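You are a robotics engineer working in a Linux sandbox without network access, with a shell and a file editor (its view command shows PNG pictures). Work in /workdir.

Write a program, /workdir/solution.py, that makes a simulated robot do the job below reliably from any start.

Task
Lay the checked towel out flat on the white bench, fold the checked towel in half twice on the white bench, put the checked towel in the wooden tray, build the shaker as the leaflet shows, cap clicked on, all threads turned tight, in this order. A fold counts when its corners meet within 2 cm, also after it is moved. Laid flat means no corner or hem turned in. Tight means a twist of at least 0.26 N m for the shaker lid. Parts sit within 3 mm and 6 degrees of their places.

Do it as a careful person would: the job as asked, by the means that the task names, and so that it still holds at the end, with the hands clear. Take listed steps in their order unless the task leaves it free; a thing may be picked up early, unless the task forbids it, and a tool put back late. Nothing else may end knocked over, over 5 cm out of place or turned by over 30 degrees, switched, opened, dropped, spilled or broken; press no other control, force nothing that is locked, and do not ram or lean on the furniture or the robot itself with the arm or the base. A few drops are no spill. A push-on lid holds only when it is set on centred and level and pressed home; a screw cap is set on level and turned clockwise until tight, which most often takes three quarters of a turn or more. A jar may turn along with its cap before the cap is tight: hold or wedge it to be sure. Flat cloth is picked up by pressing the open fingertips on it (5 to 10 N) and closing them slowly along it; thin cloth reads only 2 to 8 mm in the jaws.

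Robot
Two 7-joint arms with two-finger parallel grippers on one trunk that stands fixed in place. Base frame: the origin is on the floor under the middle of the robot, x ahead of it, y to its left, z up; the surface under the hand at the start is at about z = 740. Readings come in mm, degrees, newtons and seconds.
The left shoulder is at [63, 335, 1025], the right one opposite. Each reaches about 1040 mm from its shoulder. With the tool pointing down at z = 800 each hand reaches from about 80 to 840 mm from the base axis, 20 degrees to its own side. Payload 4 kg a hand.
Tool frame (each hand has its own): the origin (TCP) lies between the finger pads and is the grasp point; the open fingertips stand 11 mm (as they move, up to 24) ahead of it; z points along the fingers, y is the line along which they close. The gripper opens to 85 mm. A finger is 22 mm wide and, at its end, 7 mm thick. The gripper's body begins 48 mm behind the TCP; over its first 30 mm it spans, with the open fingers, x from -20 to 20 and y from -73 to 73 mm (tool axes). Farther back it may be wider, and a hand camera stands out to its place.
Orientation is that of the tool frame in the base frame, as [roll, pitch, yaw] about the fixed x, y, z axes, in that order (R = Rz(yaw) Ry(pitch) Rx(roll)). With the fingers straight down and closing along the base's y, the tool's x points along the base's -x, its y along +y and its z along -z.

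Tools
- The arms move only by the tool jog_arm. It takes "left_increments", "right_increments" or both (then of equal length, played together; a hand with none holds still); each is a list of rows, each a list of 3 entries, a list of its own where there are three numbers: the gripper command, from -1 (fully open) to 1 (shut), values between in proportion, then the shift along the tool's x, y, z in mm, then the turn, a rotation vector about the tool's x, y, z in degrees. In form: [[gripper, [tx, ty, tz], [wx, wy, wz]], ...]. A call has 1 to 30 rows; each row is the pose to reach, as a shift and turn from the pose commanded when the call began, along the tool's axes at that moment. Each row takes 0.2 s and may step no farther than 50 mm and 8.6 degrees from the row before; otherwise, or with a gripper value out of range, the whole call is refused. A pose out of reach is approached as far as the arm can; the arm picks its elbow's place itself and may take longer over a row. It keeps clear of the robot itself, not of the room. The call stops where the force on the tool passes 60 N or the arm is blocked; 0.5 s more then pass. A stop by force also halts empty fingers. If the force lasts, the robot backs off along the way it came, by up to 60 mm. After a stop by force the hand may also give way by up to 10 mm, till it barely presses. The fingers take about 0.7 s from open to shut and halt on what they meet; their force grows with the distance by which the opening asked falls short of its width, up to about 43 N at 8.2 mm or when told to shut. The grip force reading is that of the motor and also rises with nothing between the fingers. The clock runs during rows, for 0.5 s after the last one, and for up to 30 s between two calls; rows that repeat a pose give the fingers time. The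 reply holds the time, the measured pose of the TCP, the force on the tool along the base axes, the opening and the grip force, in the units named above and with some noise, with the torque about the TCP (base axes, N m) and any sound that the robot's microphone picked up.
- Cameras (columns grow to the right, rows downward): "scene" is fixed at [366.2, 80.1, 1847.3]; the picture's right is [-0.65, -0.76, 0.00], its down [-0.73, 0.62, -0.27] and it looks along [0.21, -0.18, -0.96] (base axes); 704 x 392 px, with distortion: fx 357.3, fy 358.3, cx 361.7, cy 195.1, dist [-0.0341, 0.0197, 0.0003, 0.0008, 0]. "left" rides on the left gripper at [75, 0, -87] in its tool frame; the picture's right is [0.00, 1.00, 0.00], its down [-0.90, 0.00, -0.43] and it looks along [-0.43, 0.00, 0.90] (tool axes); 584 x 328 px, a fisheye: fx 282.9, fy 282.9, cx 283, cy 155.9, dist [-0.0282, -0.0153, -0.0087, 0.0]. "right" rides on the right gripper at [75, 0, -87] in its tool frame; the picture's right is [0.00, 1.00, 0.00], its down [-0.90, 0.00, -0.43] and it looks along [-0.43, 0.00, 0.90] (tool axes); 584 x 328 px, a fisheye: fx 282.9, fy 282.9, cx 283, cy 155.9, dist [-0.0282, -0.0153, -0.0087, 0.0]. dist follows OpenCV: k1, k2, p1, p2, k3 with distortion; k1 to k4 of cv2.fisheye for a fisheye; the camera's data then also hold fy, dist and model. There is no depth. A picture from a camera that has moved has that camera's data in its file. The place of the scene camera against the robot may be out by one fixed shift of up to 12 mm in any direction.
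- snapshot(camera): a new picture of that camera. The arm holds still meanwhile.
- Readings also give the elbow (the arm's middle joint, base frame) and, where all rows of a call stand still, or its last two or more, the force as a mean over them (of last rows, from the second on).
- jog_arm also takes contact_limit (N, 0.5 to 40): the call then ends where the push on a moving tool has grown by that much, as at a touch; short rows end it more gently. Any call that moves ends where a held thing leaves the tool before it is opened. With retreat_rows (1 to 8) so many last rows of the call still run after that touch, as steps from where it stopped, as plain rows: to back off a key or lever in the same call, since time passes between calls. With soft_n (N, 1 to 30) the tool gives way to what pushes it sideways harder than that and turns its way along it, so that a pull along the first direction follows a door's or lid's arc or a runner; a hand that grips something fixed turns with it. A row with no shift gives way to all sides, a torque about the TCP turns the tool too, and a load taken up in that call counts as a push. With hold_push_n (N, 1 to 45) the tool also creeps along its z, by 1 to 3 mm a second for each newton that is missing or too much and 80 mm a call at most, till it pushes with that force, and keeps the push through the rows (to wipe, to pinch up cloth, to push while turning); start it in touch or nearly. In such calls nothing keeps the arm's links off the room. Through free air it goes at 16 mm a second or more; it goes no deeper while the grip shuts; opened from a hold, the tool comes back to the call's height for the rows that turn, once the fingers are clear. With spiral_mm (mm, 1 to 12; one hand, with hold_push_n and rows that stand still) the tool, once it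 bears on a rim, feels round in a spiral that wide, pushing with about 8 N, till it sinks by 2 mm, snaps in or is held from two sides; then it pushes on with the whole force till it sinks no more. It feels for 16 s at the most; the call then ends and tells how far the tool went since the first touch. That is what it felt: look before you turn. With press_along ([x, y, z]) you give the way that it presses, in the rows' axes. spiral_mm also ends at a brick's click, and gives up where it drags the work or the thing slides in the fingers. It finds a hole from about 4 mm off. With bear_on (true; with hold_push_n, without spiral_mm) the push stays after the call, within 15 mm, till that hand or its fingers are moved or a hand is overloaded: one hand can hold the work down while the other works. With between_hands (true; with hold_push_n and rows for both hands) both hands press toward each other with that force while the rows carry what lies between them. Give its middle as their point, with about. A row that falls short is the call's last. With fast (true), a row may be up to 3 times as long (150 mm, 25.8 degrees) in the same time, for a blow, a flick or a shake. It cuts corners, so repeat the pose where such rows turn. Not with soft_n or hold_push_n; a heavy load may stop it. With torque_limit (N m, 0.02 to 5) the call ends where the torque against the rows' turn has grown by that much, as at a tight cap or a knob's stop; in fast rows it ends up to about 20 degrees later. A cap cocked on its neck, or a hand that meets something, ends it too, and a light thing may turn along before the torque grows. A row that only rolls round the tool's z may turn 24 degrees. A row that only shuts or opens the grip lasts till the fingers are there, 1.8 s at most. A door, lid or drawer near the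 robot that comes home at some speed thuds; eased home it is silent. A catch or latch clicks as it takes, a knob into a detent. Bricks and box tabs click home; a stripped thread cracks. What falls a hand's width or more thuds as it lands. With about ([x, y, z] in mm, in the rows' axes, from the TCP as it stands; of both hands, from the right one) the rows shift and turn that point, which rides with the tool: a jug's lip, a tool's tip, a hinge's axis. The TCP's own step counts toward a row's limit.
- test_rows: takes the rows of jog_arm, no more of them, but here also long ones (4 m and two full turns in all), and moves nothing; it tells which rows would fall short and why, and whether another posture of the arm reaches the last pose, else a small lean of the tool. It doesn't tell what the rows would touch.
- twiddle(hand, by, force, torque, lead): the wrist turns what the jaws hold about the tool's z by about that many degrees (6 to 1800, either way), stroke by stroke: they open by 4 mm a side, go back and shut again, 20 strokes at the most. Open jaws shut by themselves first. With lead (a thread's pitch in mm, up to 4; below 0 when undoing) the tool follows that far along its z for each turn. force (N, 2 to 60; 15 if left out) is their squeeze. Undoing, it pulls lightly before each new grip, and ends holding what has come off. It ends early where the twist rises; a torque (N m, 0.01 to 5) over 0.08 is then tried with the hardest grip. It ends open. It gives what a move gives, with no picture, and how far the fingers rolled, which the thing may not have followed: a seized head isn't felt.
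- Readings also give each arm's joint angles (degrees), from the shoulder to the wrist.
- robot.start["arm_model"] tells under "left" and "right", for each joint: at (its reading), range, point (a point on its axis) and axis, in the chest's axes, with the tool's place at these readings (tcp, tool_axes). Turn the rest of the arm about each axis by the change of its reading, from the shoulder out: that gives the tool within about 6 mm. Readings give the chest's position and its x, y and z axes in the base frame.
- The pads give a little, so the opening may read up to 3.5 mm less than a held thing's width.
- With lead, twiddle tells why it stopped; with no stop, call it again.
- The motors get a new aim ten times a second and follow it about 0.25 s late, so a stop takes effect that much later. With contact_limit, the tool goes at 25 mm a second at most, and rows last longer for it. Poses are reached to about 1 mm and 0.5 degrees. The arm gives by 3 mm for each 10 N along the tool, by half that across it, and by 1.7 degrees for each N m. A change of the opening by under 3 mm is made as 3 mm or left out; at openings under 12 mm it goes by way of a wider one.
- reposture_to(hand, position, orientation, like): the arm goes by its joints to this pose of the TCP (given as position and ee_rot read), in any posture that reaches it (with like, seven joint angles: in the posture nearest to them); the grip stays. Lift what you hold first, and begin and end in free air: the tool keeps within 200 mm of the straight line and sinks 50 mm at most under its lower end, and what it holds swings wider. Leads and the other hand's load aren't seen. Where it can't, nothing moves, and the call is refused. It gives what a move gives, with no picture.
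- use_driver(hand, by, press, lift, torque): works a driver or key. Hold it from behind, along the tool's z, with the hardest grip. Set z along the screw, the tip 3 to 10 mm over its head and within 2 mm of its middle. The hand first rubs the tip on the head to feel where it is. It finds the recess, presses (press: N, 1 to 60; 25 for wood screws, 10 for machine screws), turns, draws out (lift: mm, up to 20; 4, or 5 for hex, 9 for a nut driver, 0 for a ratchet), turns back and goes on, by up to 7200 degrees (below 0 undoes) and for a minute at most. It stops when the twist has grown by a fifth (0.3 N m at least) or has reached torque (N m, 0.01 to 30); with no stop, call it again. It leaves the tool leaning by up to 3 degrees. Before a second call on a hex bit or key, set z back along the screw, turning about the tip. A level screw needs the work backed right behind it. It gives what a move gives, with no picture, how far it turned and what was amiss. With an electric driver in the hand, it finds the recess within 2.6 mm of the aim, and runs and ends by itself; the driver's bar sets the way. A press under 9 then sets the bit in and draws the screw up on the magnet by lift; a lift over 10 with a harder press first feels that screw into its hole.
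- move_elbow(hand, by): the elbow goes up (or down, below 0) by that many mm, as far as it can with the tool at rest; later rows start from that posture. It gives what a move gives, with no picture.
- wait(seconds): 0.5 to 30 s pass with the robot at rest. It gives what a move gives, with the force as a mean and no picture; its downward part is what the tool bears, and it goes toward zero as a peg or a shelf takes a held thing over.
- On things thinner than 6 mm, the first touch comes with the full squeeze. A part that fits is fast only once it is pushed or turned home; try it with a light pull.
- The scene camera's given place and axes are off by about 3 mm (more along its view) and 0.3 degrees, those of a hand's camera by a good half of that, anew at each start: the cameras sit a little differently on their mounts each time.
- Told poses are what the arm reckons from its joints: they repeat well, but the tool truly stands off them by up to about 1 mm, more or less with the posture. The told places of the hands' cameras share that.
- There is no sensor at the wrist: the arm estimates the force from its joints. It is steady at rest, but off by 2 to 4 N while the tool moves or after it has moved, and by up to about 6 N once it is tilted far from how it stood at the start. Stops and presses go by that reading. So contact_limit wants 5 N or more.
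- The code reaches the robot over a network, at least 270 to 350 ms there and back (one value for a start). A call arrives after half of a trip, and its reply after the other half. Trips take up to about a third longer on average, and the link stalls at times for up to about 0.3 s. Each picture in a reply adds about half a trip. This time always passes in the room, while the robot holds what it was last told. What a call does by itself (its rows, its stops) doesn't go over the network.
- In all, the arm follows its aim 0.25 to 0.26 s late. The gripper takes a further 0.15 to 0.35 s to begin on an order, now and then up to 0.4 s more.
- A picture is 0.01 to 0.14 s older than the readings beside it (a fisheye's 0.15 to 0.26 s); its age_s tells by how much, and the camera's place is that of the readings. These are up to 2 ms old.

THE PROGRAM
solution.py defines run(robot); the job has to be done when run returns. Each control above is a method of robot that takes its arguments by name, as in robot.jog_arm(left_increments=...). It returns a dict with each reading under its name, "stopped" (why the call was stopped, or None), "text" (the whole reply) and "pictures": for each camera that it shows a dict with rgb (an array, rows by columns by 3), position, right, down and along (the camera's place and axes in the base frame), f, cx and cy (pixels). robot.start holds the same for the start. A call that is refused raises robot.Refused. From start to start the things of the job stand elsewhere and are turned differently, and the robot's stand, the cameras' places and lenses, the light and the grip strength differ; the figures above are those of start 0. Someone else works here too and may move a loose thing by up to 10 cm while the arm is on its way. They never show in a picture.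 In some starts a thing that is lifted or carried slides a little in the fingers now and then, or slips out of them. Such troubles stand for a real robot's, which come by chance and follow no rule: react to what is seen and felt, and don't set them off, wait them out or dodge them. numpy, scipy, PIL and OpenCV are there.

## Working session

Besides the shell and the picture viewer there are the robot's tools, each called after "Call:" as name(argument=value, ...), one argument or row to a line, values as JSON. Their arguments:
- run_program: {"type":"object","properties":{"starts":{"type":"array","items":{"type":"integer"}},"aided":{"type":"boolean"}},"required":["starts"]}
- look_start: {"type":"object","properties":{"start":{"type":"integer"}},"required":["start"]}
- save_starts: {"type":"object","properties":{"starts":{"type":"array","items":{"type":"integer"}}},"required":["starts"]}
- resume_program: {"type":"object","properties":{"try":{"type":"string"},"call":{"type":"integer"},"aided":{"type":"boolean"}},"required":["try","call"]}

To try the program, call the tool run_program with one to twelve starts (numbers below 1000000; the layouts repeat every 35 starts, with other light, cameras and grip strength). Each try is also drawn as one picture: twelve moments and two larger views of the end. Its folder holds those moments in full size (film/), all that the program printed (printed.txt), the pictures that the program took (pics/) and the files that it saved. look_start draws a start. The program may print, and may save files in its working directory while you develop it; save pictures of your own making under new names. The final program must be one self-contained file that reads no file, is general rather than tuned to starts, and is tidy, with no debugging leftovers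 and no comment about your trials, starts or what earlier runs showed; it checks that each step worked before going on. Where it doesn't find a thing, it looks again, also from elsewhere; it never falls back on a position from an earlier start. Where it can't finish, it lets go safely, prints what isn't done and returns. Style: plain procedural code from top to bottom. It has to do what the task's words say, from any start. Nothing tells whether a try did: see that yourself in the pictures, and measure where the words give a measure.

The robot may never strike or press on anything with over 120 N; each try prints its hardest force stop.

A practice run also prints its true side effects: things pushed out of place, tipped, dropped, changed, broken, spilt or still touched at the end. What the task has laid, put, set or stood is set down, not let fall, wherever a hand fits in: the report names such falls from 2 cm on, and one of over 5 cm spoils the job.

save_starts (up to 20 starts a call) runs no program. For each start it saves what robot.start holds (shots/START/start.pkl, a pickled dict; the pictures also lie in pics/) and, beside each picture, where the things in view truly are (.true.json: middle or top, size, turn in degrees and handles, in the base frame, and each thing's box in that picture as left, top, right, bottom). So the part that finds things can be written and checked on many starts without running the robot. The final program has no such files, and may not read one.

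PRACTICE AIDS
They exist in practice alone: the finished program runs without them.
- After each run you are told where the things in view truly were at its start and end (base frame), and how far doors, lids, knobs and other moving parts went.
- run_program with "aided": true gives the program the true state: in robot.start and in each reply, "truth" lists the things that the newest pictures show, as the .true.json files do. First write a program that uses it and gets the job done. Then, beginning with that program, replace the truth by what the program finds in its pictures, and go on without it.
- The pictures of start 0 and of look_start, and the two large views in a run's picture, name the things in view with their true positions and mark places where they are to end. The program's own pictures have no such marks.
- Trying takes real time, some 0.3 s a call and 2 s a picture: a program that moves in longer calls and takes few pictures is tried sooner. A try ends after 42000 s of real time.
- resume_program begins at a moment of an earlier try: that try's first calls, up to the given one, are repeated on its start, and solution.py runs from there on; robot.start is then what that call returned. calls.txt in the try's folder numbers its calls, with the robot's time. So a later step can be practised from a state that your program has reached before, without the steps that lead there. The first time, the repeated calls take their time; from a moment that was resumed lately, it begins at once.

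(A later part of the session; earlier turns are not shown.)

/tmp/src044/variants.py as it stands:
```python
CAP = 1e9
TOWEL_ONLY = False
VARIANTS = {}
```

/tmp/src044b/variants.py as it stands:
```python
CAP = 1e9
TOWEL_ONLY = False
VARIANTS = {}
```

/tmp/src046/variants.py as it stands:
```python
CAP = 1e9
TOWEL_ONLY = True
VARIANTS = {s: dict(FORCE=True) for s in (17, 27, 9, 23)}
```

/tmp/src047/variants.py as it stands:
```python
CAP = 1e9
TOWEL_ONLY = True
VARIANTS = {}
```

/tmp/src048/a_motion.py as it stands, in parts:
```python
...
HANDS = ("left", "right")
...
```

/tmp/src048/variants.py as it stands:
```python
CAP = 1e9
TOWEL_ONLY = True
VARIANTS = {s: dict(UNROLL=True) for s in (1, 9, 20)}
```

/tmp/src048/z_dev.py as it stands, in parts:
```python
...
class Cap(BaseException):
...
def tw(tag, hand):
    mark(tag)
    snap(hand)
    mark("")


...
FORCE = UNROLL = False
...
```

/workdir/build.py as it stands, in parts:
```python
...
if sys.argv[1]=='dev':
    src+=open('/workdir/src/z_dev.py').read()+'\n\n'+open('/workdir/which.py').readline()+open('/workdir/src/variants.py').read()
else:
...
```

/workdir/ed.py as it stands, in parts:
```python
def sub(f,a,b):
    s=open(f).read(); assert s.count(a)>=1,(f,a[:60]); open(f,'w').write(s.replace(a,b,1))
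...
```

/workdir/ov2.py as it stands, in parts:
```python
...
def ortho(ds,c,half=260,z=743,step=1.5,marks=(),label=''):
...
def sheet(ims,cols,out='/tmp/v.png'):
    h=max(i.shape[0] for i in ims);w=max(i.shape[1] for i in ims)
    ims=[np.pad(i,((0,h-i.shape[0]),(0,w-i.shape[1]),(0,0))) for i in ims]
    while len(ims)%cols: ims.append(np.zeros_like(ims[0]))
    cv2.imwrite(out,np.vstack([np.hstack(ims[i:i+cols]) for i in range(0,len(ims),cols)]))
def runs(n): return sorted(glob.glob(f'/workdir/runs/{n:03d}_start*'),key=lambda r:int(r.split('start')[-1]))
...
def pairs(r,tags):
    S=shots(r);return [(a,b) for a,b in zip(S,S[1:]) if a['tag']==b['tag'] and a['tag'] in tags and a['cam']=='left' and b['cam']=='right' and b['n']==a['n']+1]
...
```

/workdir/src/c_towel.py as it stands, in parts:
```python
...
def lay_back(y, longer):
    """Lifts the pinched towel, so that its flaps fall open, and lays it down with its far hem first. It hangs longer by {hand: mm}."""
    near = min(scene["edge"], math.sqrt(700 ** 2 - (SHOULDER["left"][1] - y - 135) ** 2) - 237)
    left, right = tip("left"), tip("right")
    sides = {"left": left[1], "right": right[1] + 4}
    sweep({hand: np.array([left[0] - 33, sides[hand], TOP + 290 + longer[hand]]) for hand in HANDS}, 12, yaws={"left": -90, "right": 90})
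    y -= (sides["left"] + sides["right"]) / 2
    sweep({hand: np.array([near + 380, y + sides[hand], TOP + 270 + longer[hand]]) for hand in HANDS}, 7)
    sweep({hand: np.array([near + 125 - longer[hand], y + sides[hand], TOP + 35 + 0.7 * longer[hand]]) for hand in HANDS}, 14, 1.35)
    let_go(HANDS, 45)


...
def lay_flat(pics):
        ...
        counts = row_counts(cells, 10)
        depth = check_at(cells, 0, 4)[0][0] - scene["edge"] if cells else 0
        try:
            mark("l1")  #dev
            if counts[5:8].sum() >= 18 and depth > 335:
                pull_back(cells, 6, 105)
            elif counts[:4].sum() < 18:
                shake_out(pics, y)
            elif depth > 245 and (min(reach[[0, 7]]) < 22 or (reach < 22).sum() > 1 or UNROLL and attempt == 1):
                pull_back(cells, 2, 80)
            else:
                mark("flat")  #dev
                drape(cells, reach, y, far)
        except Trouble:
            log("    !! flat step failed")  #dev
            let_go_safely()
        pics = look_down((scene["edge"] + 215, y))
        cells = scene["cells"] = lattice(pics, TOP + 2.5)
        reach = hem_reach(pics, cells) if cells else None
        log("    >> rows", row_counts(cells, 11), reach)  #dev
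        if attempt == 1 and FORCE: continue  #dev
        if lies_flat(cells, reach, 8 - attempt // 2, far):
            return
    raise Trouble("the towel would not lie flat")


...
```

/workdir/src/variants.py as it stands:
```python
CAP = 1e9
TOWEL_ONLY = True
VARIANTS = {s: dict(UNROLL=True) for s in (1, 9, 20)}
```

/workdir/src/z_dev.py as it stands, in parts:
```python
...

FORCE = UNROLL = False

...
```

```bash
cd /workdir; for r in 047_start5 047_start6 047_start12 047_start7 047_start13 048_start0 047_start1 047_start27; do echo $r $(grep -m1 'TW start' runs/$r/log.txt | cut -c12-90); grep "lay_back/sweep\|pinch/clamp" runs/$r/log.txt | head -8 | sed 's/ q \[.*el \[[^]]*\]//' | cut -c1-120;  grep -m1 'TW l1' runs/$r/log.txt; done
```

```text
047_start5 6 [[397, -7, 744], [636, -179, 743], [773, -348, 741], [538, -153, 742]] 0.57
32 t 71.7 l [639.0, -21.2, 765.9] [-180, 0, -90] F [0.1, -1.0, 4.6] gap 2.7 24.7 pinch/clamp 
32 t 71.7 r [662.9, -307.4, 766.5] [-180, 0, 90] F [-1.2, -0.5, 3.7] gap 2.4 24.5 pinch/clamp 
33 t 75.5 l [605.3, -20.0, 1050.8] [-177, -2, -90] F [-0.3, -0.8, -1.6] gap 2.7 24.9 lay_back/sweep 
33 t 75.5 r [606.3, -303.4, 1087.1] [-180, 0, 90] F [1.1, -0.9, -0.2] gap 2.4 25.2 lay_back/sweep 
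34 t 78.3 l [734.7, -15.0, 1032.1] [-161, -10, -92] F [-0.4, -2.6, 0.6] gap 2.7 25.0 lay_back/sweep 
34 t 78.3 r [739.4, -302.2, 1068.4] [170, -1, 90] F [-0.6, 0.7, -1.0] gap 2.4 24.6 lay_back/sweep 
35 t 82.8 l [487.8, -19.8, 798.7] [-180, 0, -90] F [-0.8, -0.3, 0.4] gap 2.7 24.8 lay_back/sweep 
35 t 82.8 r [451.9, -301.9, 824.1] [-180, 0, 90] F [-0.3, 2.3, -1.0] gap 2.4 24.9 lay_back/sweep 
   TW l1 38 [[665, -16, 741], [668, -302, 741], [522, -369, 757], [504, -147, 741]] 0.54 766.0
047_start6 5 [[347, 43, 744], [586, -129, 743], [723, -298, 741], [488, -103, 742]] 0.57
33 t 80.6 l [585.9, 28.4, 765.8] [-180, 0, -90] F [1.0, -0.8, 3.5] gap 2.7 38.2 pinch/clamp 
33 t 80.6 r [620.5, -258.3, 765.6] [-180, 0, 90] F [0.0, -1.0, 1.3] gap 2.4 37.6 pinch/clamp 
34 t 84.5 l [553.1, 29.4, 1051.2] [180, 0, -90] F [0.8, -0.4, -0.9] gap 2.7 37.1 lay_back/sweep 
34 t 84.5 r [552.0, -255.3, 1088.3] [-180, 0, 90] F [-1.1, 0.5, -1.4] gap 2.4 37.9 lay_back/sweep 
35 t 87.4 l [703.9, 35.9, 1033.2] [-169, -5, -90] F [1.6, -0.6, -0.6] gap 2.7 38.0 lay_back/sweep 
35 t 87.4 r [707.4, -249.3, 1068.4] [176, -1, 90] F [-0.6, -0.5, -1.5] gap 2.4 38.3 lay_back/sweep 
36 t 91.9 l [455.0, 32.7, 798.3] [-180, 0, -90] F [1.5, 1.0, -0.2] gap 2.7 37.4 lay_back/sweep 
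36 t 91.9 r [418.9, -249.5, 823.4] [180, 0, 90] F [-0.1, 0.7, 0.4] gap 2.4 38.0 lay_back/sweep 
   TW l1 39 [[638, 46, 741], [649, -249, 741], [452, -305, 749], [443, -88, 741]] 0.55 779.0
047_start12 5 [[347, 43, 744], [586, -129, 743], [723, -298, 741], [488, -103, 742]] 0.57
25 t 52.3 l [587.4, 25.8, 765.9] [-180, 0, -90] F [0.7, -1.8, 2.9] gap 2.7 38.9 pinch/clamp 
25 t 52.3 r [621.7, -255.5, 766.2] [-180, 0, 90] F [1.8, 0.9, 4.3] gap 2.3 39.1 pinch/clamp 
26 t 56.2 l [555.6, 26.8, 1051.8] [179, 0, -90] F [1.0, 0.1, -0.6] gap 2.7 38.7 lay_back/sweep 
26 t 56.2 r [553.8, -251.6, 1087.5] [180, 0, 90] F [-1.0, 0.5, -0.2] gap 2.3 38.5 lay_back/sweep 
27 t 59.0 l [705.8, 35.2, 1034.2] [-168, -5, -91] F [-1.6, -2.6, 0.9] gap 2.7 38.3 lay_back/sweep 
27 t 59.0 r [707.7, -244.7, 1068.5] [175, -1, 90] F [-0.4, 1.0, 1.8] gap 2.3 38.9 lay_back/sweep 
28 t 63.4 l [453.9, 33.3, 798.6] [180, 0, -90] F [-0.5, -1.4, 1.6] gap 2.7 38.9 lay_back/sweep 
28 t 63.4 r [418.6, -244.6, 823.7] [180, 0, 90] F [2.1, 0.5, 0.7] gap 2.3 38.7 lay_back/sweep 
   TW l1 31 [[634, 54, 741], [653, -239, 741], [461, -306, 749], [464, -79, 741]] 0.57 765.0
047_start7 5 [[347, 43, 744], [586, -129, 743], [723, -298, 741], [488, -103, 742]] 0.57
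28 t 82.7 l [586.6, 25.8, 765.6] [180, 0, -90] F [0.6, -1.9, 2.0] gap 4.4 3.9 pinch/clamp 
28 t 82.7 r [625.0, -255.1, 765.8] [180, 0, 90] F [-0.6, 0.4, 2.6] gap 2.5 33.7 pinch/clamp 
29 t 84.7 l [586.0, 26.3, 765.7] [180, 0, -90] F [0.3, -1.3, 2.5] gap 2.9 32.7 pinch/clamp 
30 t 89.2 l [553.3, 25.2, 1052.2] [-180, 0, -90] F [-0.2, 0.3, 1.3] gap 2.9 32.8 lay_back/sweep 
30 t 89.2 r [552.9, -252.7, 1087.2] [-180, 0, 90] F [0.9, -0.9, -3.1] gap 2.5 33.1 lay_back/sweep 
31 t 92.3 l [705.7, 17.2, 1032.1] [-167, -6, -91] F [-0.8, 0.3, 1.0] gap 2.9 32.9 lay_back/sweep 
31 t 92.3 r [708.3, -263.2, 1069.9] [175, -1, 90] F [-1.7, 0.1, -2.3] gap 2.5 32.9 lay_back/sweep 
32 t 96.6 l [454.8, 13.1, 799.7] [-180, 0, -90] F [-1.9, 0.9, 1.7] gap 2.9 33.1 lay_back/sweep 
   TW l1 35 [[639, 45, 742], [651, -266, 741], [468, -327, 759], [377, -86, 741]] 0.59 768.0
047_start13 5 [[297, 43, 744], [536, -129, 743], [673, -298, 741], [438, -103, 742]] 0.57
28 t 82.0 l [534.1, 27.3, 765.5] [-180, 0, -90] F [-1.5, -0.1, 3.4] gap 5.3 4.7 pinch/clamp 
28 t 82.0 r [570.2, -258.1, 765.4] [180, 0, 90] F [1.1, -1.1, 3.7] gap 2.4 41.7 pinch/clamp 
29 t 84.0 l [533.1, 27.3, 765.3] [180, 0, -90] F [-1.0, 1.3, 1.9] gap 2.9 41.4 pinch/clamp 
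30 t 87.9 l [499.0, 27.4, 1053.4] [-180, 0, -90] F [-0.8, -1.1, -0.8] gap 2.9 41.6 lay_back/sweep 
30 t 87.9 r [499.1, -254.7, 1087.5] [-180, 0, 90] F [-0.5, 0.0, -0.5] gap 2.4 41.4 lay_back/sweep 
31 t 90.7 l [659.1, 33.2, 1033.7] [-176, -2, -90] F [0.0, 0.0, -1.4] gap 2.9 42.4 lay_back/sweep 
31 t 90.7 r [661.3, -249.4, 1067.6] [-180, 0, 90] F [-0.3, -1.3, 0.0] gap 2.4 42.0 lay_back/sweep 
32 t 94.9 l [406.8, 32.8, 798.6] [-180, 0, -90] F [-1.5, 0.7, -0.1] gap 2.9 41.7 lay_back/sweep 
   TW l1 35 [[597, 59, 742], [604, -253, 741], [413, -311, 749], [335, -64, 741]] 0.59 766.0
048_start0 5 [[347, 43, 744], [586, -129, 743], [723, -298, 741], [488, -103, 742]] 0.57
28 t 61.1 l [588.4, 25.9, 765.5] [-180, 0, -90] F [-2.2, -0.5, 2.5] gap 2.7 42.4 pinch/clamp 
28 t 61.1 r [622.5, -253.1, 766.0] [180, 0, 90] F [1.1, -1.0, 6.1] gap 2.3 40.3 pinch/clamp 
29 t 65.0 l [555.8, 26.3, 1051.8] [180, 0, -90] F [-1.3, 0.1, -1.2] gap 2.7 42.9 lay_back/sweep 
29 t 65.0 r [554.7, -250.7, 1086.5] [-180, 0, 90] F [-1.2, 0.2, 0.5] gap 2.3 40.1 lay_back/sweep 
30 t 67.8 l [705.0, 35.4, 1032.9] [-169, -5, -90] F [-1.7, 0.0, -0.5] gap 2.7 42.4 lay_back/sweep 
30 t 67.8 r [706.8, -242.6, 1069.4] [175, -1, 90] F [-0.8, -0.3, 2.0] gap 2.3 39.6 lay_back/sweep 
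31 t 72.2 l [454.5, 32.1, 798.6] [-180, 0, -90] F [0.0, 1.2, 0.5] gap 2.7 42.7 lay_back/sweep 
31 t 72.2 r [418.7, -242.0, 823.1] [180, 0, 90] F [-0.9, -0.7, 1.9] gap 2.3 40.4 lay_back/sweep 
   TW l1 34 [[644, 60, 741], [649, -252, 741], [457, -306, 749], [442, -83, 741]] 0.59 768.0
047_start1 5 [[397, 43, 744], [636, -129, 743], [773, -298, 741], [538, -103, 742]] 0.57
22 t 54.7 l [639.1, 24.6, 764.6] [180, 0, -90] F [0.0, -1.3, 2.7] gap 2.8 39.9 pinch/clamp 
22 t 54.7 r [672.3, -254.2, 766.5] [180, 0, 90] F [-0.4, -1.5, 3.1] gap 2.4 37.0 pinch/clamp 
23 t 58.5 l [605.9, 24.0, 1051.3] [180, 0, -90] F [-0.8, 2.0, -1.1] gap 2.8 40.4 lay_back/sweep 
23 t 58.5 r [606.9, -251.1, 1087.9] [-180, 0, 90] F [-2.2, -1.9, -0.2] gap 2.4 37.2 lay_back/sweep 
24 t 61.5 l [754.0, 31.9, 1033.2] [-161, -8, -92] F [-0.5, -0.5, -1.1] gap 2.8 40.4 lay_back/sweep 
24 t 61.5 r [757.0, -246.7, 1067.6] [166, -2, 90] F [-2.8, -1.2, 0.8] gap 2.4 37.5 lay_back/sweep 
25 t 65.9 l [508.8, 28.3, 797.5] [-180, 0, -90] F [-1.5, 1.4, 0.9] gap 2.8 39.2 lay_back/sweep 
25 t 65.9 r [473.2, -246.4, 823.1] [180, 0, 90] F [-2.6, -1.0, 2.1] gap 2.4 36.8 lay_back/sweep 
   TW l1 28 [[695, 65, 741], [711, -247, 741], [520, -312, 749], [435, -71, 741]] 0.59 767.0
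047_start27 5 [[397, 93, 744], [636, -79, 743], [773, -248, 741], [538, -53, 742]] 0.57 76
25 t 57.2 l [634.7, 77.5, 765.6] [180, 0, -90] F [0.7, -0.3, 3.5] gap 2.9 27.8 pinch/clamp 
25 t 57.2 r [672.8, -205.4, 764.9] [180, 0, 90] F [0.9, 0.5, 1.7] gap 2.6 24.0 pinch/clamp 
26 t 61.1 l [601.0, 76.5, 1053.0] [180, 0, -90] F [0.9, -0.3, -0.5] gap 2.9 27.4 lay_back/sweep 
26 t 61.1 r [600.8, -200.2, 1088.2] [-180, 0, 90] F [0.6, -1.2, -0.5] gap 2.6 24.0 lay_back/sweep 
27 t 64.1 l [753.7, 82.9, 1033.2] [-163, -6, -91] F [-1.0, -0.5, 0.7] gap 2.9 27.8 lay_back/sweep 
27 t 64.1 r [754.8, -199.3, 1068.1] [165, -3, 90] F [-0.7, 0.1, -0.7] gap 2.6 23.4 lay_back/sweep 
28 t 68.5 l [506.8, 79.2, 797.5] [-180, 0, -90] F [0.1, -0.3, 0.0] gap 2.9 27.9 lay_back/sweep 
28 t 68.5 r [470.0, -200.4, 823.7] [-180, 0, 90] F [0.6, -0.6, 0.6] gap 2.6 23.8 lay_back/sweep 
   TW l1 31 [[695, 107, 741], [706, -205, 741], [515, -264, 750], [463, -33, 741]] 0.6 766.0
```

```bash
cd /workdir; python3 - <<'E'
import sys;sys.path.insert(0,'/workdir')
from ed import *
sub(C," or UNROLL and attempt == 1):","):")
sub(C,"TOP + 290 + longer[hand]]) for hand in HANDS}, 12, yaws","TOP + 305 + longer[hand]]) for hand in HANDS}, 12, yaws")
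sub(C,"TOP + 270 + longer[hand]]) for hand in HANDS}, 7)\n","TOP + 295 + longer[hand]]) for hand in HANDS}, 7)\n    if PEEK: tw(\"hang\", \"left\")  #dev\n")
sub(C,"        if attempt == 1 and FORCE: continue  #dev\n","        if attempt == 1 and FORCE: continue  #dev\n        if attempt == STOP_L1: raise Cap()  #dev\n")
sub(Z,"FORCE = UNROLL = False","FORCE = PEEK = False\nSTOP_L1 = -1")
open('/workdir/src/variants.py','w').write("CAP = 1e9\nTOWEL_ONLY = True\nSTOP_L1 = 0\nVARIANTS = {s: dict(PEEK=True) for s in (0, 1, 4)}\n")
E
python3 build.py dev
```

```text
(no output)
```

Call:
run_program(
  starts=[5,6,12,1037,1030,1040,1076,1055,1056,4,0,1],
  aided=true,
)

```text
start 5: the program ran to its end; ended at 88 s after 39 calls; force stops 0; side effects: none; picture: runs/049_start5/film.png
truly, at the start (base frame, mm): checked towel middle [604.0, -170.0, 743.0], its own corners [[397.0, -7.0, 744.0], [636.0, -179.0, 743.0], [773.0, -348.0, 741.0], [538.0, -153.0, 742.0]], 57% lying open; white bench top [730.0, 160.0, 740.0], turned -90.0 degrees; linen tray top [548.0, 141.0, 746.0], turned -89.0 degrees; shaker bottle middle [650.0, -448.0, 823.0], turned -90.0 degrees; wire mixing ball middle [401.0, -376.0, 759.0], turned -83.0 degrees; strainer middle [560.0, -368.0, 767.0], turned -90.0 degrees; carry ring middle [558.0, -452.0, 752.0], turned -90.0 degrees; shaker lid middle [462.0, -452.0, 767.0], turned -90.0 degrees; spout cap middle [783.0, -435.0, 750.0], turned 170.0 degrees; wooden tray middle [548.0, 141.0, 752.0], turned -89.0 degrees; grey draining board middle [560.0, -410.0, 746.0], turned -90.0 degrees
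truly, at the end (base frame, mm): checked towel middle [521.0, -174.0, 750.0], its own corners [[677.0, -4.0, 741.0], [640.0, -293.0, 741.0], [530.0, -366.0, 761.0], [393.0, -127.0, 741.0]], 49% lying open; white bench top [730.0, 160.0, 740.0], turned -90.0 degrees; linen tray top [549.0, 158.0, 746.0], turned -88.0 degrees; shaker bottle middle [650.0, -448.0, 823.0], turned -90.0 degrees; wire mixing ball middle [401.0, -376.0, 759.0], turned -83.0 degrees; strainer middle [560.0, -368.0, 767.0], turned -90.0 degrees; carry ring middle [558.0, -452.0, 752.0], turned -90.0 degrees; shaker lid middle [462.0, -452.0, 767.0], turned -90.0 degrees; spout cap middle [783.0, -435.0, 750.0], turned 170.0 degrees; grey draining board middle [560.0, -410.0, 746.0], turned -90.0 degrees; wooden tray middle [549.0, 158.0, 752.0], turned -88.0 degrees; shaker leaflet middle [935.0, -255.0, 873.0], turned -94.0 degrees

start 6: the program ran to its end; ended at 97 s after 40 calls; force stops 0; side effects: none; picture: runs/049_start6/film.png
truly, at the start (base frame, mm): checked towel middle [554.0, -120.0, 743.0], its own corners [[347.0, 43.0, 744.0], [586.0, -129.0, 743.0], [723.0, -298.0, 741.0], [488.0, -103.0, 742.0]], 57% lying open; white bench top [680.0, 210.0, 740.0], turned -90.0 degrees; linen tray top [570.0, 249.0, 746.0], turned -93.0 degrees; shaker bottle middle [653.0, -436.0, 823.0], turned 28.0 degrees; wire mixing ball middle [444.0, -251.0, 759.0], turned 13.0 degrees; strainer middle [523.0, -329.0, 767.0], turned -88.0 degrees; carry ring middle [524.0, -413.0, 752.0], turned -88.0 degrees; shaker lid middle [417.0, -468.0, 763.0], turned 53.0 degrees; spout cap middle [608.0, -327.0, 758.0], turned -88.0 degrees; grey draining board middle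 [524.0, -371.0, 746.0], turned -88.0 degrees
truly, at the end (base frame, mm): checked towel middle [488.0, -123.0, 748.0], its own corners [[627.0, 52.0, 741.0], [625.0, -249.0, 741.0], [491.0, -300.0, 753.0], [435.0, -86.0, 741.0]], 47% lying open; white bench top [680.0, 210.0, 740.0], turned -90.0 degrees; linen tray top [570.0, 249.0, 746.0], turned -93.0 degrees; shaker bottle middle [653.0, -436.0, 823.0], turned 28.0 degrees; wire mixing ball middle [706.0, -327.0, 759.0], turned 13.0 degrees; strainer middle [523.0, -329.0, 767.0], turned -88.0 degrees; carry ring middle [524.0, -413.0, 752.0], turned -88.0 degrees; shaker lid middle [417.0, -469.0, 763.0], turned 53.0 degrees; spout cap middle [608.0, -327.0, 758.0], turned -88.0 degrees; grey draining board middle [524.0, -371.0, 746.0], turned -88.0 degrees; wooden tray middle [570.0, 249.0, 752.0], turned -93.0 degrees; shaker leaflet middle [887.0, -193.0, 873.0], turned -98.0 degrees

start 12: the program ran to its end; ended at 66 s after 32 calls; force stops 0; side effects: none; picture: runs/049_start12/film.png
truly, at the start (base frame, mm): checked towel middle [554.0, -120.0, 743.0], its own corners [[347.0, 43.0, 744.0], [586.0, -129.0, 743.0], [723.0, -298.0, 741.0], [488.0, -103.0, 742.0]], 57% lying open; white bench top [680.0, 210.0, 740.0], turned -90.0 degrees; linen tray top [601.0, 196.0, 746.0], turned -94.0 degrees; shaker bottle middle [692.0, -368.0, 815.0], turned -129.0 degrees; wire mixing ball middle [430.0, -367.0, 767.0], turned 108.0 degrees; strainer middle [517.0, -321.0, 767.0], turned -87.0 degrees; carry ring middle [567.0, -411.0, 752.0], turned 131.0 degrees; shaker lid middle [422.0, -444.0, 767.0], turned -91.0 degrees; spout cap middle [346.0, -375.0, 750.0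], turned 140.0 degrees; grey draining board middle [519.0, -363.0, 746.0], turned -87.0 degrees; wooden tray middle [601.0, 196.0, 752.0], turned -94.0 degrees
truly, at the end (base frame, mm): checked towel middle [476.0, -115.0, 747.0], its own corners [[627.0, 55.0, 741.0], [635.0, -235.0, 741.0], [456.0, -307.0, 764.0], [477.0, -88.0, 741.0]], 53% lying open; white bench top [680.0, 210.0, 740.0], turned -90.0 degrees; linen tray top [602.0, 204.0, 746.0], turned -93.0 degrees; shaker bottle middle [692.0, -368.0, 815.0], turned -129.0 degrees; wire mixing ball middle [430.0, -367.0, 767.0], turned 108.0 degrees; strainer middle [517.0, -321.0, 767.0], turned -87.0 degrees; carry ring middle [567.0, -411.0, 752.0], turned 131.0 degrees; shaker lid middle [422.0, -444.0, 767.0], turned -91.0 degrees; spout cap middle [346.0, -375.0, 750.0], turned 140.0 degrees; grey draining board middle [519.0, -363.0, 746.0], turned -87.0 degrees; wooden tray middle [602.0, 204.0, 752.0], turned -93.0 degrees; shaker leaflet middle [889.0, -175.0, 873.0], turned -86.0 degrees

start 1037: the program ran to its end; ended at 95 s after 35 calls; force stops 0; side effects: none; picture: runs/049_start1037/film.png
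truly, at the start (base frame, mm): checked towel middle [562.0, -138.0, 743.0], its own corners [[353.0, 22.0, 744.0], [594.0, -147.0, 743.0], [734.0, -314.0, 741.0], [496.0, -122.0, 742.0]], 58% lying open; white bench top [680.0, 160.0, 740.0], turned -90.0 degrees; linen tray top [575.0, 164.0, 746.0], turned -91.0 degrees; shaker bottle middle [600.0, -448.0, 823.0], turned -90.0 degrees; wire mixing ball middle [420.0, -368.0, 768.0], turned -90.0 degrees; strainer middle [705.0, -408.0, 759.0], turned 55.0 degrees; carry ring middle [508.0, -452.0, 752.0], turned -90.0 degrees; shaker lid middle [389.0, -451.0, 767.0], turned -157.0 degrees; spout cap middle [474.0, -383.0, 758.0], turned -126.0 degrees; grey draining board middle [510.0, -410.0, 746.0], turned -90.0 degrees; wooden tray middle [575.0, 164.0, 752.0], turned -91.0 degrees
truly, at the end (base frame, mm): checked towel middle [481.0, -136.0, 748.0], its own corners [[634.0, 43.0, 741.0], [625.0, -263.0, 741.0], [446.0, -321.0, 741.0], [341.0, -80.0, 741.0]], 53% lying open; white bench top [680.0, 160.0, 740.0], turned -90.0 degrees; linen tray top [576.0, 184.0, 746.0], turned -91.0 degrees; shaker bottle middle [600.0, -448.0, 823.0], turned -90.0 degrees; wire mixing ball middle [420.0, -368.0, 768.0], turned -90.0 degrees; strainer middle [705.0, -408.0, 759.0], turned 55.0 degrees; carry ring middle [508.0, -452.0, 752.0], turned -90.0 degrees; shaker lid middle [389.0, -451.0, 767.0], turned -157.0 degrees; spout cap middle [474.0, -383.0, 758.0], turned -126.0 degrees; wooden tray middle [576.0, 184.0, 752.0], turned -91.0 degrees; grey draining board middle [510.0, -410.0, 746.0], turned -90.0 degrees; shaker leaflet middle [916.0, -253.0, 873.0], turned -90.0 degrees; pink t-shirt middle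 [521.0, 433.0, 773.0], its own corners (two of the hem, then the upper outer ends) [[516.0, 434.0, 768.0], [520.0, 407.0, 741.0], [539.0, 482.0, 741.0], [565.0, 334.0, 741.0]], the middle of its top edge [593.0, 423.0, 742.0], 18% lying open

start 1030: the program ran to its end; ended at 89 s after 40 calls; force stops 0; side effects: none; picture: runs/049_start1030/film.png
truly, at the start (base frame, mm): checked towel middle [604.0, -170.0, 743.0], its own corners [[397.0, -7.0, 744.0], [636.0, -179.0, 743.0], [773.0, -348.0, 741.0], [538.0, -153.0, 742.0]], 57% lying open; white bench top [730.0, 160.0, 740.0], turned -90.0 degrees; linen tray top [640.0, 185.0, 746.0], turned -77.0 degrees; shaker bottle middle [650.0, -448.0, 823.0], turned -90.0 degrees; wire mixing ball middle [756.0, -411.0, 759.0], turned -92.0 degrees; strainer middle [560.0, -368.0, 767.0], turned -90.0 degrees; carry ring middle [558.0, -452.0, 752.0], turned -90.0 degrees; shaker lid middle [444.0, -499.0, 764.0], turned -94.0 degrees; spout cap middle [645.0, -368.0, 758.0], turned -90.0 degrees; wooden tray middle [640.0, 185.0, 752.0], turned -77.0 degrees; grey draining board middle [560.0, -410.0, 746.0], turned -90.0 degrees
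truly, at the end (base frame, mm): checked towel middle [509.0, -169.0, 749.0], its own corners [[667.0, 1.0, 742.0], [660.0, -298.0, 741.0], [529.0, -345.0, 758.0], [504.0, -140.0, 741.0]], 51% lying open; white bench top [730.0, 160.0, 740.0], turned -90.0 degrees; linen tray top [640.0, 185.0, 746.0], turned -77.0 degrees; shaker bottle middle [650.0, -448.0, 823.0], turned -90.0 degrees; wire mixing ball middle [756.0, -411.0, 759.0], turned -92.0 degrees; strainer middle [560.0, -368.0, 767.0], turned -90.0 degrees; carry ring middle [558.0, -452.0, 752.0], turned -90.0 degrees; shaker lid middle [444.0, -499.0, 764.0], turned -94.0 degrees; spout cap middle [645.0, -368.0, 758.0], turned -90.0 degrees; grey draining board middle [560.0, -410.0, 746.0], turned -90.0 degrees; wooden tray middle [640.0, 185.0, 752.0], turned -77.0 degrees; shaker leaflet middle [937.0, -278.0, 873.0], turned -91.0 degrees

start 1040: the program ran to its end; ended at 89 s after 39 calls; force stops 0; side effects: none; picture: runs/049_start1040/film.png
truly, at the start (base frame, mm): checked towel middle [604.0, -170.0, 743.0], its own corners [[397.0, -7.0, 744.0], [636.0, -179.0, 743.0], [773.0, -348.0, 741.0], [538.0, -153.0, 742.0]], 57% lying open; white bench top [730.0, 160.0, 740.0], turned -90.0 degrees; linen tray top [691.0, 117.0, 746.0], turned -90.0 degrees; shaker bottle middle [661.0, -399.0, 823.0], turned -93.0 degrees; wire mixing ball middle [474.0, -396.0, 767.0], turned 52.0 degrees; strainer middle [560.0, -368.0, 767.0], turned -90.0 degrees; carry ring middle [558.0, -452.0, 752.0], turned -90.0 degrees; shaker lid middle [435.0, -493.0, 764.0], turned -42.0 degrees; spout cap middle [767.0, -429.0, 750.0], turned 146.0 degrees; grey draining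 board middle [560.0, -410.0, 746.0], turned -90.0 degrees
truly, at the end (base frame, mm): checked towel middle [515.0, -170.0, 748.0], its own corners [[656.0, 10.0, 741.0], [664.0, -292.0, 741.0], [529.0, -353.0, 752.0], [461.0, -134.0, 741.0]], 51% lying open; white bench top [730.0, 160.0, 740.0], turned -90.0 degrees; linen tray top [691.0, 152.0, 746.0], turned -90.0 degrees; shaker bottle middle [661.0, -399.0, 823.0], turned -93.0 degrees; wire mixing ball middle [474.0, -396.0, 767.0], turned 52.0 degrees; strainer middle [560.0, -368.0, 767.0], turned -90.0 degrees; carry ring middle [558.0, -452.0, 752.0], turned -90.0 degrees; shaker lid middle [435.0, -493.0, 764.0], turned -42.0 degrees; spout cap middle [767.0, -429.0, 750.0], turned 146.0 degrees; grey draining board middle [560.0, -410.0, 746.0], turned -90.0 degrees; wooden tray middle [691.0, 152.0, 752.0], turned -90.0 degrees; shaker leaflet middle [934.0, -297.0, 873.0], turned -94.0 degrees

start 1076: the program ran to its end; ended at 90 s after 39 calls; force stops 0; side effects: none; picture: runs/049_start1076/film.png
truly, at the start (base frame, mm): checked towel middle [604.0, -170.0, 743.0], its own corners [[397.0, -7.0, 744.0], [636.0, -179.0, 743.0], [773.0, -348.0, 741.0], [538.0, -153.0, 742.0]], 57% lying open; white bench top [730.0, 160.0, 740.0], turned -90.0 degrees; linen tray top [629.0, 145.0, 746.0], turned -72.0 degrees; shaker bottle middle [647.0, -391.0, 823.0], turned -14.0 degrees; wire mixing ball middle [472.0, -365.0, 768.0], turned -90.0 degrees; strainer middle [562.0, -365.0, 767.0], turned -90.0 degrees; carry ring middle [558.0, -485.0, 752.0], turned -104.0 degrees; shaker lid middle [422.0, -439.0, 766.0], turned -97.0 degrees; spout cap middle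 [749.0, -394.0, 750.0], turned -164.0 degrees; grey draining board middle [562.0, -407.0, 746.0], turned -90.0 degrees
truly, at the end (base frame, mm): checked towel middle [516.0, -172.0, 748.0], its own corners [[666.0, -3.0, 741.0], [669.0, -286.0, 742.0], [529.0, -355.0, 764.0], [514.0, -144.0, 741.0]], 51% lying open; white bench top [730.0, 160.0, 740.0], turned -90.0 degrees; linen tray top [617.0, 182.0, 746.0], turned -72.0 degrees; shaker bottle middle [647.0, -391.0, 823.0], turned -14.0 degrees; wire mixing ball middle [472.0, -365.0, 768.0], turned -90.0 degrees; strainer middle [562.0, -365.0, 767.0], turned -90.0 degrees; carry ring middle [558.0, -485.0, 752.0], turned -104.0 degrees; shaker lid middle [422.0, -439.0, 766.0], turned -97.0 degrees; spout cap middle [749.0, -394.0, 750.0], turned -164.0 degrees; grey draining board middle [562.0, -407.0, 746.0], turned -90.0 degrees; wooden tray middle [617.0, 182.0, 752.0], turned -72.0 degrees; shaker leaflet middle [950.0, -254.0, 873.0], turned -90.0 degrees

start 1055: the program ran to its end; ended at 95 s after 39 calls; force stops 0; side effects: none; picture: runs/049_start1055/film.png
truly, at the start (base frame, mm): checked towel middle [604.0, -170.0, 743.0], its own corners [[397.0, -7.0, 744.0], [636.0, -179.0, 743.0], [773.0, -348.0, 741.0], [538.0, -153.0, 742.0]], 57% lying open; white bench top [730.0, 160.0, 740.0], turned -90.0 degrees; linen tray top [548.0, 141.0, 746.0], turned -89.0 degrees; shaker bottle middle [650.0, -448.0, 823.0], turned -90.0 degrees; wire mixing ball middle [401.0, -376.0, 759.0], turned -83.0 degrees; strainer middle [560.0, -368.0, 767.0], turned -90.0 degrees; carry ring middle [558.0, -452.0, 752.0], turned -90.0 degrees; shaker lid middle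 [462.0, -452.0, 767.0], turned -90.0 degrees; spout cap middle [783.0, -435.0, 750.0], turned 170.0 degrees; grey draining board middle [560.0, -410.0, 746.0], turned -90.0 degrees; wooden tray middle [548.0, 141.0, 752.0], turned -89.0 degrees
truly, at the end (base frame, mm): checked towel middle [509.0, -168.0, 749.0], its own corners [[658.0, 6.0, 741.0], [658.0, -291.0, 743.0], [520.0, -361.0, 752.0], [386.0, -114.0, 741.0]], 53% lying open; white bench top [730.0, 160.0, 740.0], turned -90.0 degrees; linen tray top [548.0, 156.0, 746.0], turned -89.0 degrees; shaker bottle middle [650.0, -448.0, 823.0], turned -90.0 degrees; wire mixing ball middle [401.0, -376.0, 759.0], turned -83.0 degrees; strainer middle [560.0, -368.0, 767.0], turned -90.0 degrees; carry ring middle [558.0, -452.0, 752.0], turned -90.0 degrees; shaker lid middle [462.0, -452.0, 767.0], turned -90.0 degrees; spout cap middle [783.0, -435.0, 750.0], turned 170.0 degrees; grey draining board middle [560.0, -410.0, 746.0], turned -90.0 degrees; wooden tray middle [548.0, 156.0, 752.0], turned -89.0 degrees; shaker leaflet middle [935.0, -255.0, 873.0], turned -94.0 degrees

start 1056: the program ran to its end; ended at 93 s after 43 calls; force stops 0; side effects: none; picture: runs/049_start1056/film.png
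truly, at the start (base frame, mm): checked towel middle [554.0, -120.0, 743.0], its own corners [[347.0, 43.0, 744.0], [586.0, -129.0, 743.0], [723.0, -298.0, 741.0], [488.0, -103.0, 742.0]], 57% lying open; white bench top [680.0, 210.0, 740.0], turned -90.0 degrees; linen tray top [570.0, 249.0, 746.0], turned -93.0 degrees; shaker bottle middle [653.0, -435.0, 823.0], turned 28.0 degrees; wire mixing ball middle [444.0, -251.0, 759.0], turned 13.0 degrees; strainer middle [523.0, -329.0, 767.0], turned -88.0 degrees; carry ring middle [524.0, -413.0, 752.0], turned -88.0 degrees; shaker lid middle [417.0, -468.0, 763.0], turned 53.0 degrees; spout cap middle [608.0, -327.0, 758.0], turned -88.0 degrees; grey draining board middle [524.0, -371.0, 746.0], turned -88.0 degrees
truly, at the end (base frame, mm): checked towel middle [475.0, -116.0, 745.0], its own corners [[613.0, 65.0, 741.0], [612.0, -248.0, 741.0], [461.0, -307.0, 749.0], [435.0, -82.0, 741.0]], 56% lying open; white bench top [680.0, 210.0, 740.0], turned -90.0 degrees; linen tray top [570.0, 249.0, 746.0], turned -93.0 degrees; shaker bottle middle [653.0, -435.0, 823.0], turned 28.0 degrees; wire mixing ball middle [702.0, -318.0, 759.0], turned 13.0 degrees; strainer middle [523.0, -329.0, 767.0], turned -88.0 degrees; carry ring middle [524.0, -413.0, 752.0], turned -88.0 degrees; shaker lid middle [417.0, -468.0, 763.0], turned 53.0 degrees; spout cap middle [608.0, -327.0, 758.0], turned -88.0 degrees; grey draining board middle [524.0, -371.0, 746.0], turned -88.0 degrees; wooden tray middle [570.0, 249.0, 752.0], turned -93.0 degrees; shaker leaflet middle [887.0, -192.0, 873.0], turned -98.0 degrees

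start 4: the program ran to its end; ended at 69 s after 30 calls; force stops 0; side effects: none; picture: runs/049_start4/film.png
truly, at the start (base frame, mm): checked towel middle [554.0, -120.0, 743.0], its own corners [[347.0, 43.0, 744.0], [586.0, -129.0, 743.0], [723.0, -298.0, 741.0], [488.0, -103.0, 742.0]], 57% lying open; white bench top [680.0, 210.0, 740.0], turned -90.0 degrees; linen tray top [584.0, 244.0, 746.0], turned -79.0 degrees; shaker bottle middle [739.0, -370.0, 806.0], turned -86.0 degrees; wire mixing ball middle [421.0, -414.0, 767.0], turned -33.0 degrees; strainer middle [510.0, -318.0, 767.0], turned -90.0 degrees; carry ring middle [488.0, -427.0, 752.0], turned -120.0 degrees; shaker lid middle [364.0, -418.0, 764.0], turned 78.0 degrees; spout cap middle [597.0, -418.0, 758.0], turned 103.0 degrees; grey draining board middle [510.0, -360.0, 746.0], turned -90.0 degrees
truly, at the end (base frame, mm): checked towel middle [483.0, -119.0, 748.0], its own corners [[632.0, 55.0, 742.0], [627.0, -244.0, 741.0], [493.0, -289.0, 766.0], [411.0, -71.0, 742.0]], 51% lying open; white bench top [680.0, 210.0, 740.0], turned -90.0 degrees; linen tray top [584.0, 244.0, 746.0], turned -79.0 degrees; shaker bottle middle [739.0, -370.0, 806.0], turned -86.0 degrees; wire mixing ball middle [421.0, -414.0, 767.0], turned -33.0 degrees; strainer middle [510.0, -318.0, 767.0], turned -90.0 degrees; carry ring middle [488.0, -427.0, 752.0], turned -120.0 degrees; shaker lid middle [364.0, -418.0, 764.0], turned 78.0 degrees; spout cap middle [597.0, -418.0, 758.0], turned 103.0 degrees; grey draining board middle [510.0, -360.0, 746.0], turned -90.0 degrees; wooden tray middle [584.0, 244.0, 752.0], turned -79.0 degrees; shaker leaflet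 middle [880.0, -240.0, 873.0], turned -96.0 degrees

start 0: the program ran to its end; ended at 80 s after 36 calls; force stops 0; side effects: none; picture: runs/049_start0/film.png
truly, at the start (base frame, mm): checked towel middle [554.0, -120.0, 743.0], its own corners [[347.0, 43.0, 744.0], [586.0, -129.0, 743.0], [723.0, -298.0, 741.0], [488.0, -103.0, 742.0]], 57% lying open; white bench top [680.0, 210.0, 740.0], turned -90.0 degrees; linen tray top [576.0, 215.0, 746.0], turned -75.0 degrees; shaker bottle middle [656.0, -438.0, 823.0], turned -16.0 degrees; wire mixing ball middle [441.0, -326.0, 768.0], turned -88.0 degrees; strainer middle [531.0, -323.0, 767.0], turned -88.0 degrees; carry ring middle [533.0, -407.0, 752.0], turned -88.0 degrees; shaker lid middle [409.0, -460.0, 764.0], turned -154.0 degrees; spout cap middle [663.0, -356.0, 758.0], turned 114.0 degrees; grey draining board middle [533.0, -365.0, 746.0], turned -88.0 degrees; wooden tray middle [576.0, 215.0, 752.0], turned -75.0 degrees
truly, at the end (base frame, mm): checked towel middle [477.0, -116.0, 747.0], its own corners [[628.0, 51.0, 741.0], [630.0, -240.0, 743.0], [436.0, -299.0, 749.0], [475.0, -92.0, 741.0]], 51% lying open; white bench top [680.0, 210.0, 740.0], turned -90.0 degrees; linen tray top [568.0, 242.0, 746.0], turned -75.0 degrees; shaker bottle middle [656.0, -438.0, 823.0], turned -16.0 degrees; wire mixing ball middle [441.0, -326.0, 768.0], turned -88.0 degrees; strainer middle [531.0, -323.0, 767.0], turned -88.0 degrees; carry ring middle [533.0, -407.0, 752.0], turned -88.0 degrees; shaker lid middle [409.0, -460.0, 764.0], turned -154.0 degrees; spout cap middle [663.0, -356.0, 758.0], turned 114.0 degrees; grey draining board middle [533.0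, -365.0, 746.0], turned -88.0 degrees; wooden tray middle [568.0, 242.0, 752.0], turned -75.0 degrees; shaker leaflet middle [896.0, -166.0, 873.0], turned -96.0 degrees

start 1: the program ran to its end; ended at 43 s after 18 calls; force stops 0; side effects: none; picture: runs/049_start1/film.png
truly, at the start (base frame, mm): checked towel middle [604.0, -120.0, 743.0], its own corners [[397.0, 43.0, 744.0], [636.0, -129.0, 743.0], [773.0, -298.0, 741.0], [538.0, -103.0, 742.0]], 57% lying open; white bench top [730.0, 210.0, 740.0], turned -90.0 degrees; linen tray top [607.0, 223.0, 746.0], turned -98.0 degrees; shaker bottle middle [650.0, -398.0, 823.0], turned -90.0 degrees; wire mixing ball middle [470.0, -318.0, 768.0], turned -90.0 degrees; strainer middle [560.0, -318.0, 767.0], turned -90.0 degrees; carry ring middle [558.0, -402.0, 752.0], turned -90.0 degrees; shaker lid middle [446.0, -442.0, 765.0], turned -126.0 degrees; spout cap middle [748.0, -433.0, 750.0], turned 161.0 degrees; grey draining board middle [560.0, -360.0, 746.0], turned -90.0 degrees
truly, at the end (base frame, mm): checked towel middle [527.0, -116.0, 747.0], its own corners [[663.0, 60.0, 741.0], [672.0, -244.0, 741.0], [501.0, -306.0, 765.0], [524.0, -88.0, 741.0]], 51% lying open; white bench top [730.0, 210.0, 740.0], turned -90.0 degrees; linen tray top [607.0, 223.0, 746.0], turned -98.0 degrees; shaker bottle middle [650.0, -398.0, 823.0], turned -90.0 degrees; wire mixing ball middle [470.0, -318.0, 768.0], turned -90.0 degrees; strainer middle [560.0, -318.0, 767.0], turned -90.0 degrees; carry ring middle [558.0, -402.0, 752.0], turned -90.0 degrees; shaker lid middle [446.0, -442.0, 765.0], turned -126.0 degrees; spout cap middle [748.0, -433.0, 750.0],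 turned 161.0 degrees; grey draining board middle [560.0, -360.0, 746.0], turned -90.0 degrees; wooden tray middle [607.0, 223.0, 752.0], turned -98.0 degrees; shaker leaflet middle [938.0, -220.0, 873.0], turned -84.0 degrees
```

```bash
cd /workdir; for r in runs/049_*; do echo "${r:5} $(grep -m1 '>> rows' $r/log.txt | cut -c12-) $(grep -m1 'TW hang' $r/log.txt | cut -c12-)"; done; python3 - <<'E'
import sys;sys.path.insert(0,'/workdir')
from ov2 import *
ims=[]
for r in runs(49):
    a,b=pairs(r,('l1',))[0]
    c=a['T'].mean(0)[:2]
    ims.append(ortho([a,b],c+[0,0],220,743,1.25,(),r[-10:]))
sheet(ims,4)
E
```

```text
049_start0  [5 8 8 8 6 4 2 0 0 0 0] [34  8  8  8  8 16 14 16] 31 [[709, 58, 806], [712, -250, 807], [731, -301, 994], [703, -94, 952]] 0.11 1088.0
049_start1  [8 8 8 8 5 3 0 0 0 0 0] [34 20  8  8 12 16 14 16] 13 [[762, 60, 810], [761, -250, 801], [783, -307, 998], [750, -92, 950]] 0.12 1086.0
049_start1030  [8 8 8 8 5 1 0 0 0 0 0] [34 34 32 26 20 38 34 34] 
049_start1037  [8 8 8 7 4 1 0 0 0 0 0] [34 32 18 20 34 36 36 34] 
049_start1040  [8 8 8 7 6 2 0 0 0 0 0] [32 34 34 28 10 32 36 34] 
049_start1055  [8 8 8 5 5 0 0 0 0 0 0] [34 36 36 34 22 12 34 34] 
049_start1056  [8 8 8 8 7 3 0 0 0 0 0] [12 14 10 10 12 14 14 16] 
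049_start1076  [8 8 8 4 0 0 0 0 0 0 0] [24 26 24 36 42 42 42 42] 
049_start12  [5 8 8 8 6 4 0 0 0 0 0] [34  8  8  8  8 16 14 16] 
049_start4  [8 8 8 4 4 1 0 0 0 0 0] [34 34 32 18 34 34 36 34] 25 [[715, 59, 808], [704, -249, 802], [721, -304, 995], [672, -94, 953]] 0.12 1088.0
049_start5  [5 5 5 5 2 0 0 0 0 0 0] [ 8 22 32 36 34  8 42  8] 
049_start6  [8 8 8 6 5 0 0 0 0 0 0] [32 34 32 26 20 36 36 34] Traceback (most recent call last):
  File "<stdin>", line 5, in <module>
IndexError: list index out of range
```

View /tmp/v.png

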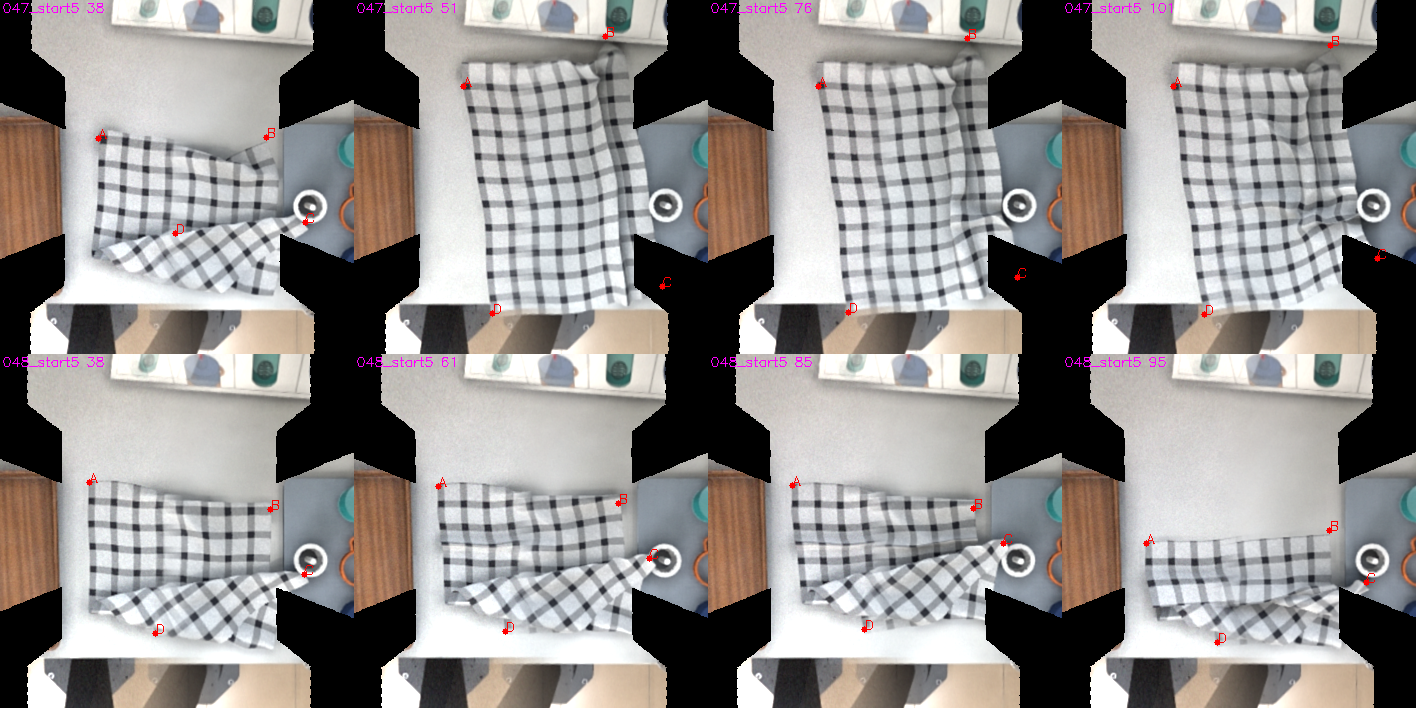

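```bash
cd /workdir; python3 - <<'E'
import sys;sys.path.insert(0,'/workdir')
from ed import *
sub(C,"TOP + 305 + longer[hand]]) for hand in HANDS}, 12, yaws","TOP + 290 + longer[hand]]) for hand in HANDS}, 12, yaws")
sub(C,"TOP + 295 + longer[hand]]) for hand in HANDS}, 7)\n","TOP + 245 + longer[hand]]) for hand in HANDS}, 7)\n")
sub(C,"for hand in HANDS}, 14, 1.35)","for hand in HANDS}, 16, 1.7)")
open('/workdir/src/variants.py','w').write("CAP = 1e9\nTOWEL_ONLY = True\nSTOP_L1 = 0\nVARIANTS = {}\n")
E
python3 build.py dev
```

```text
(no output)
```

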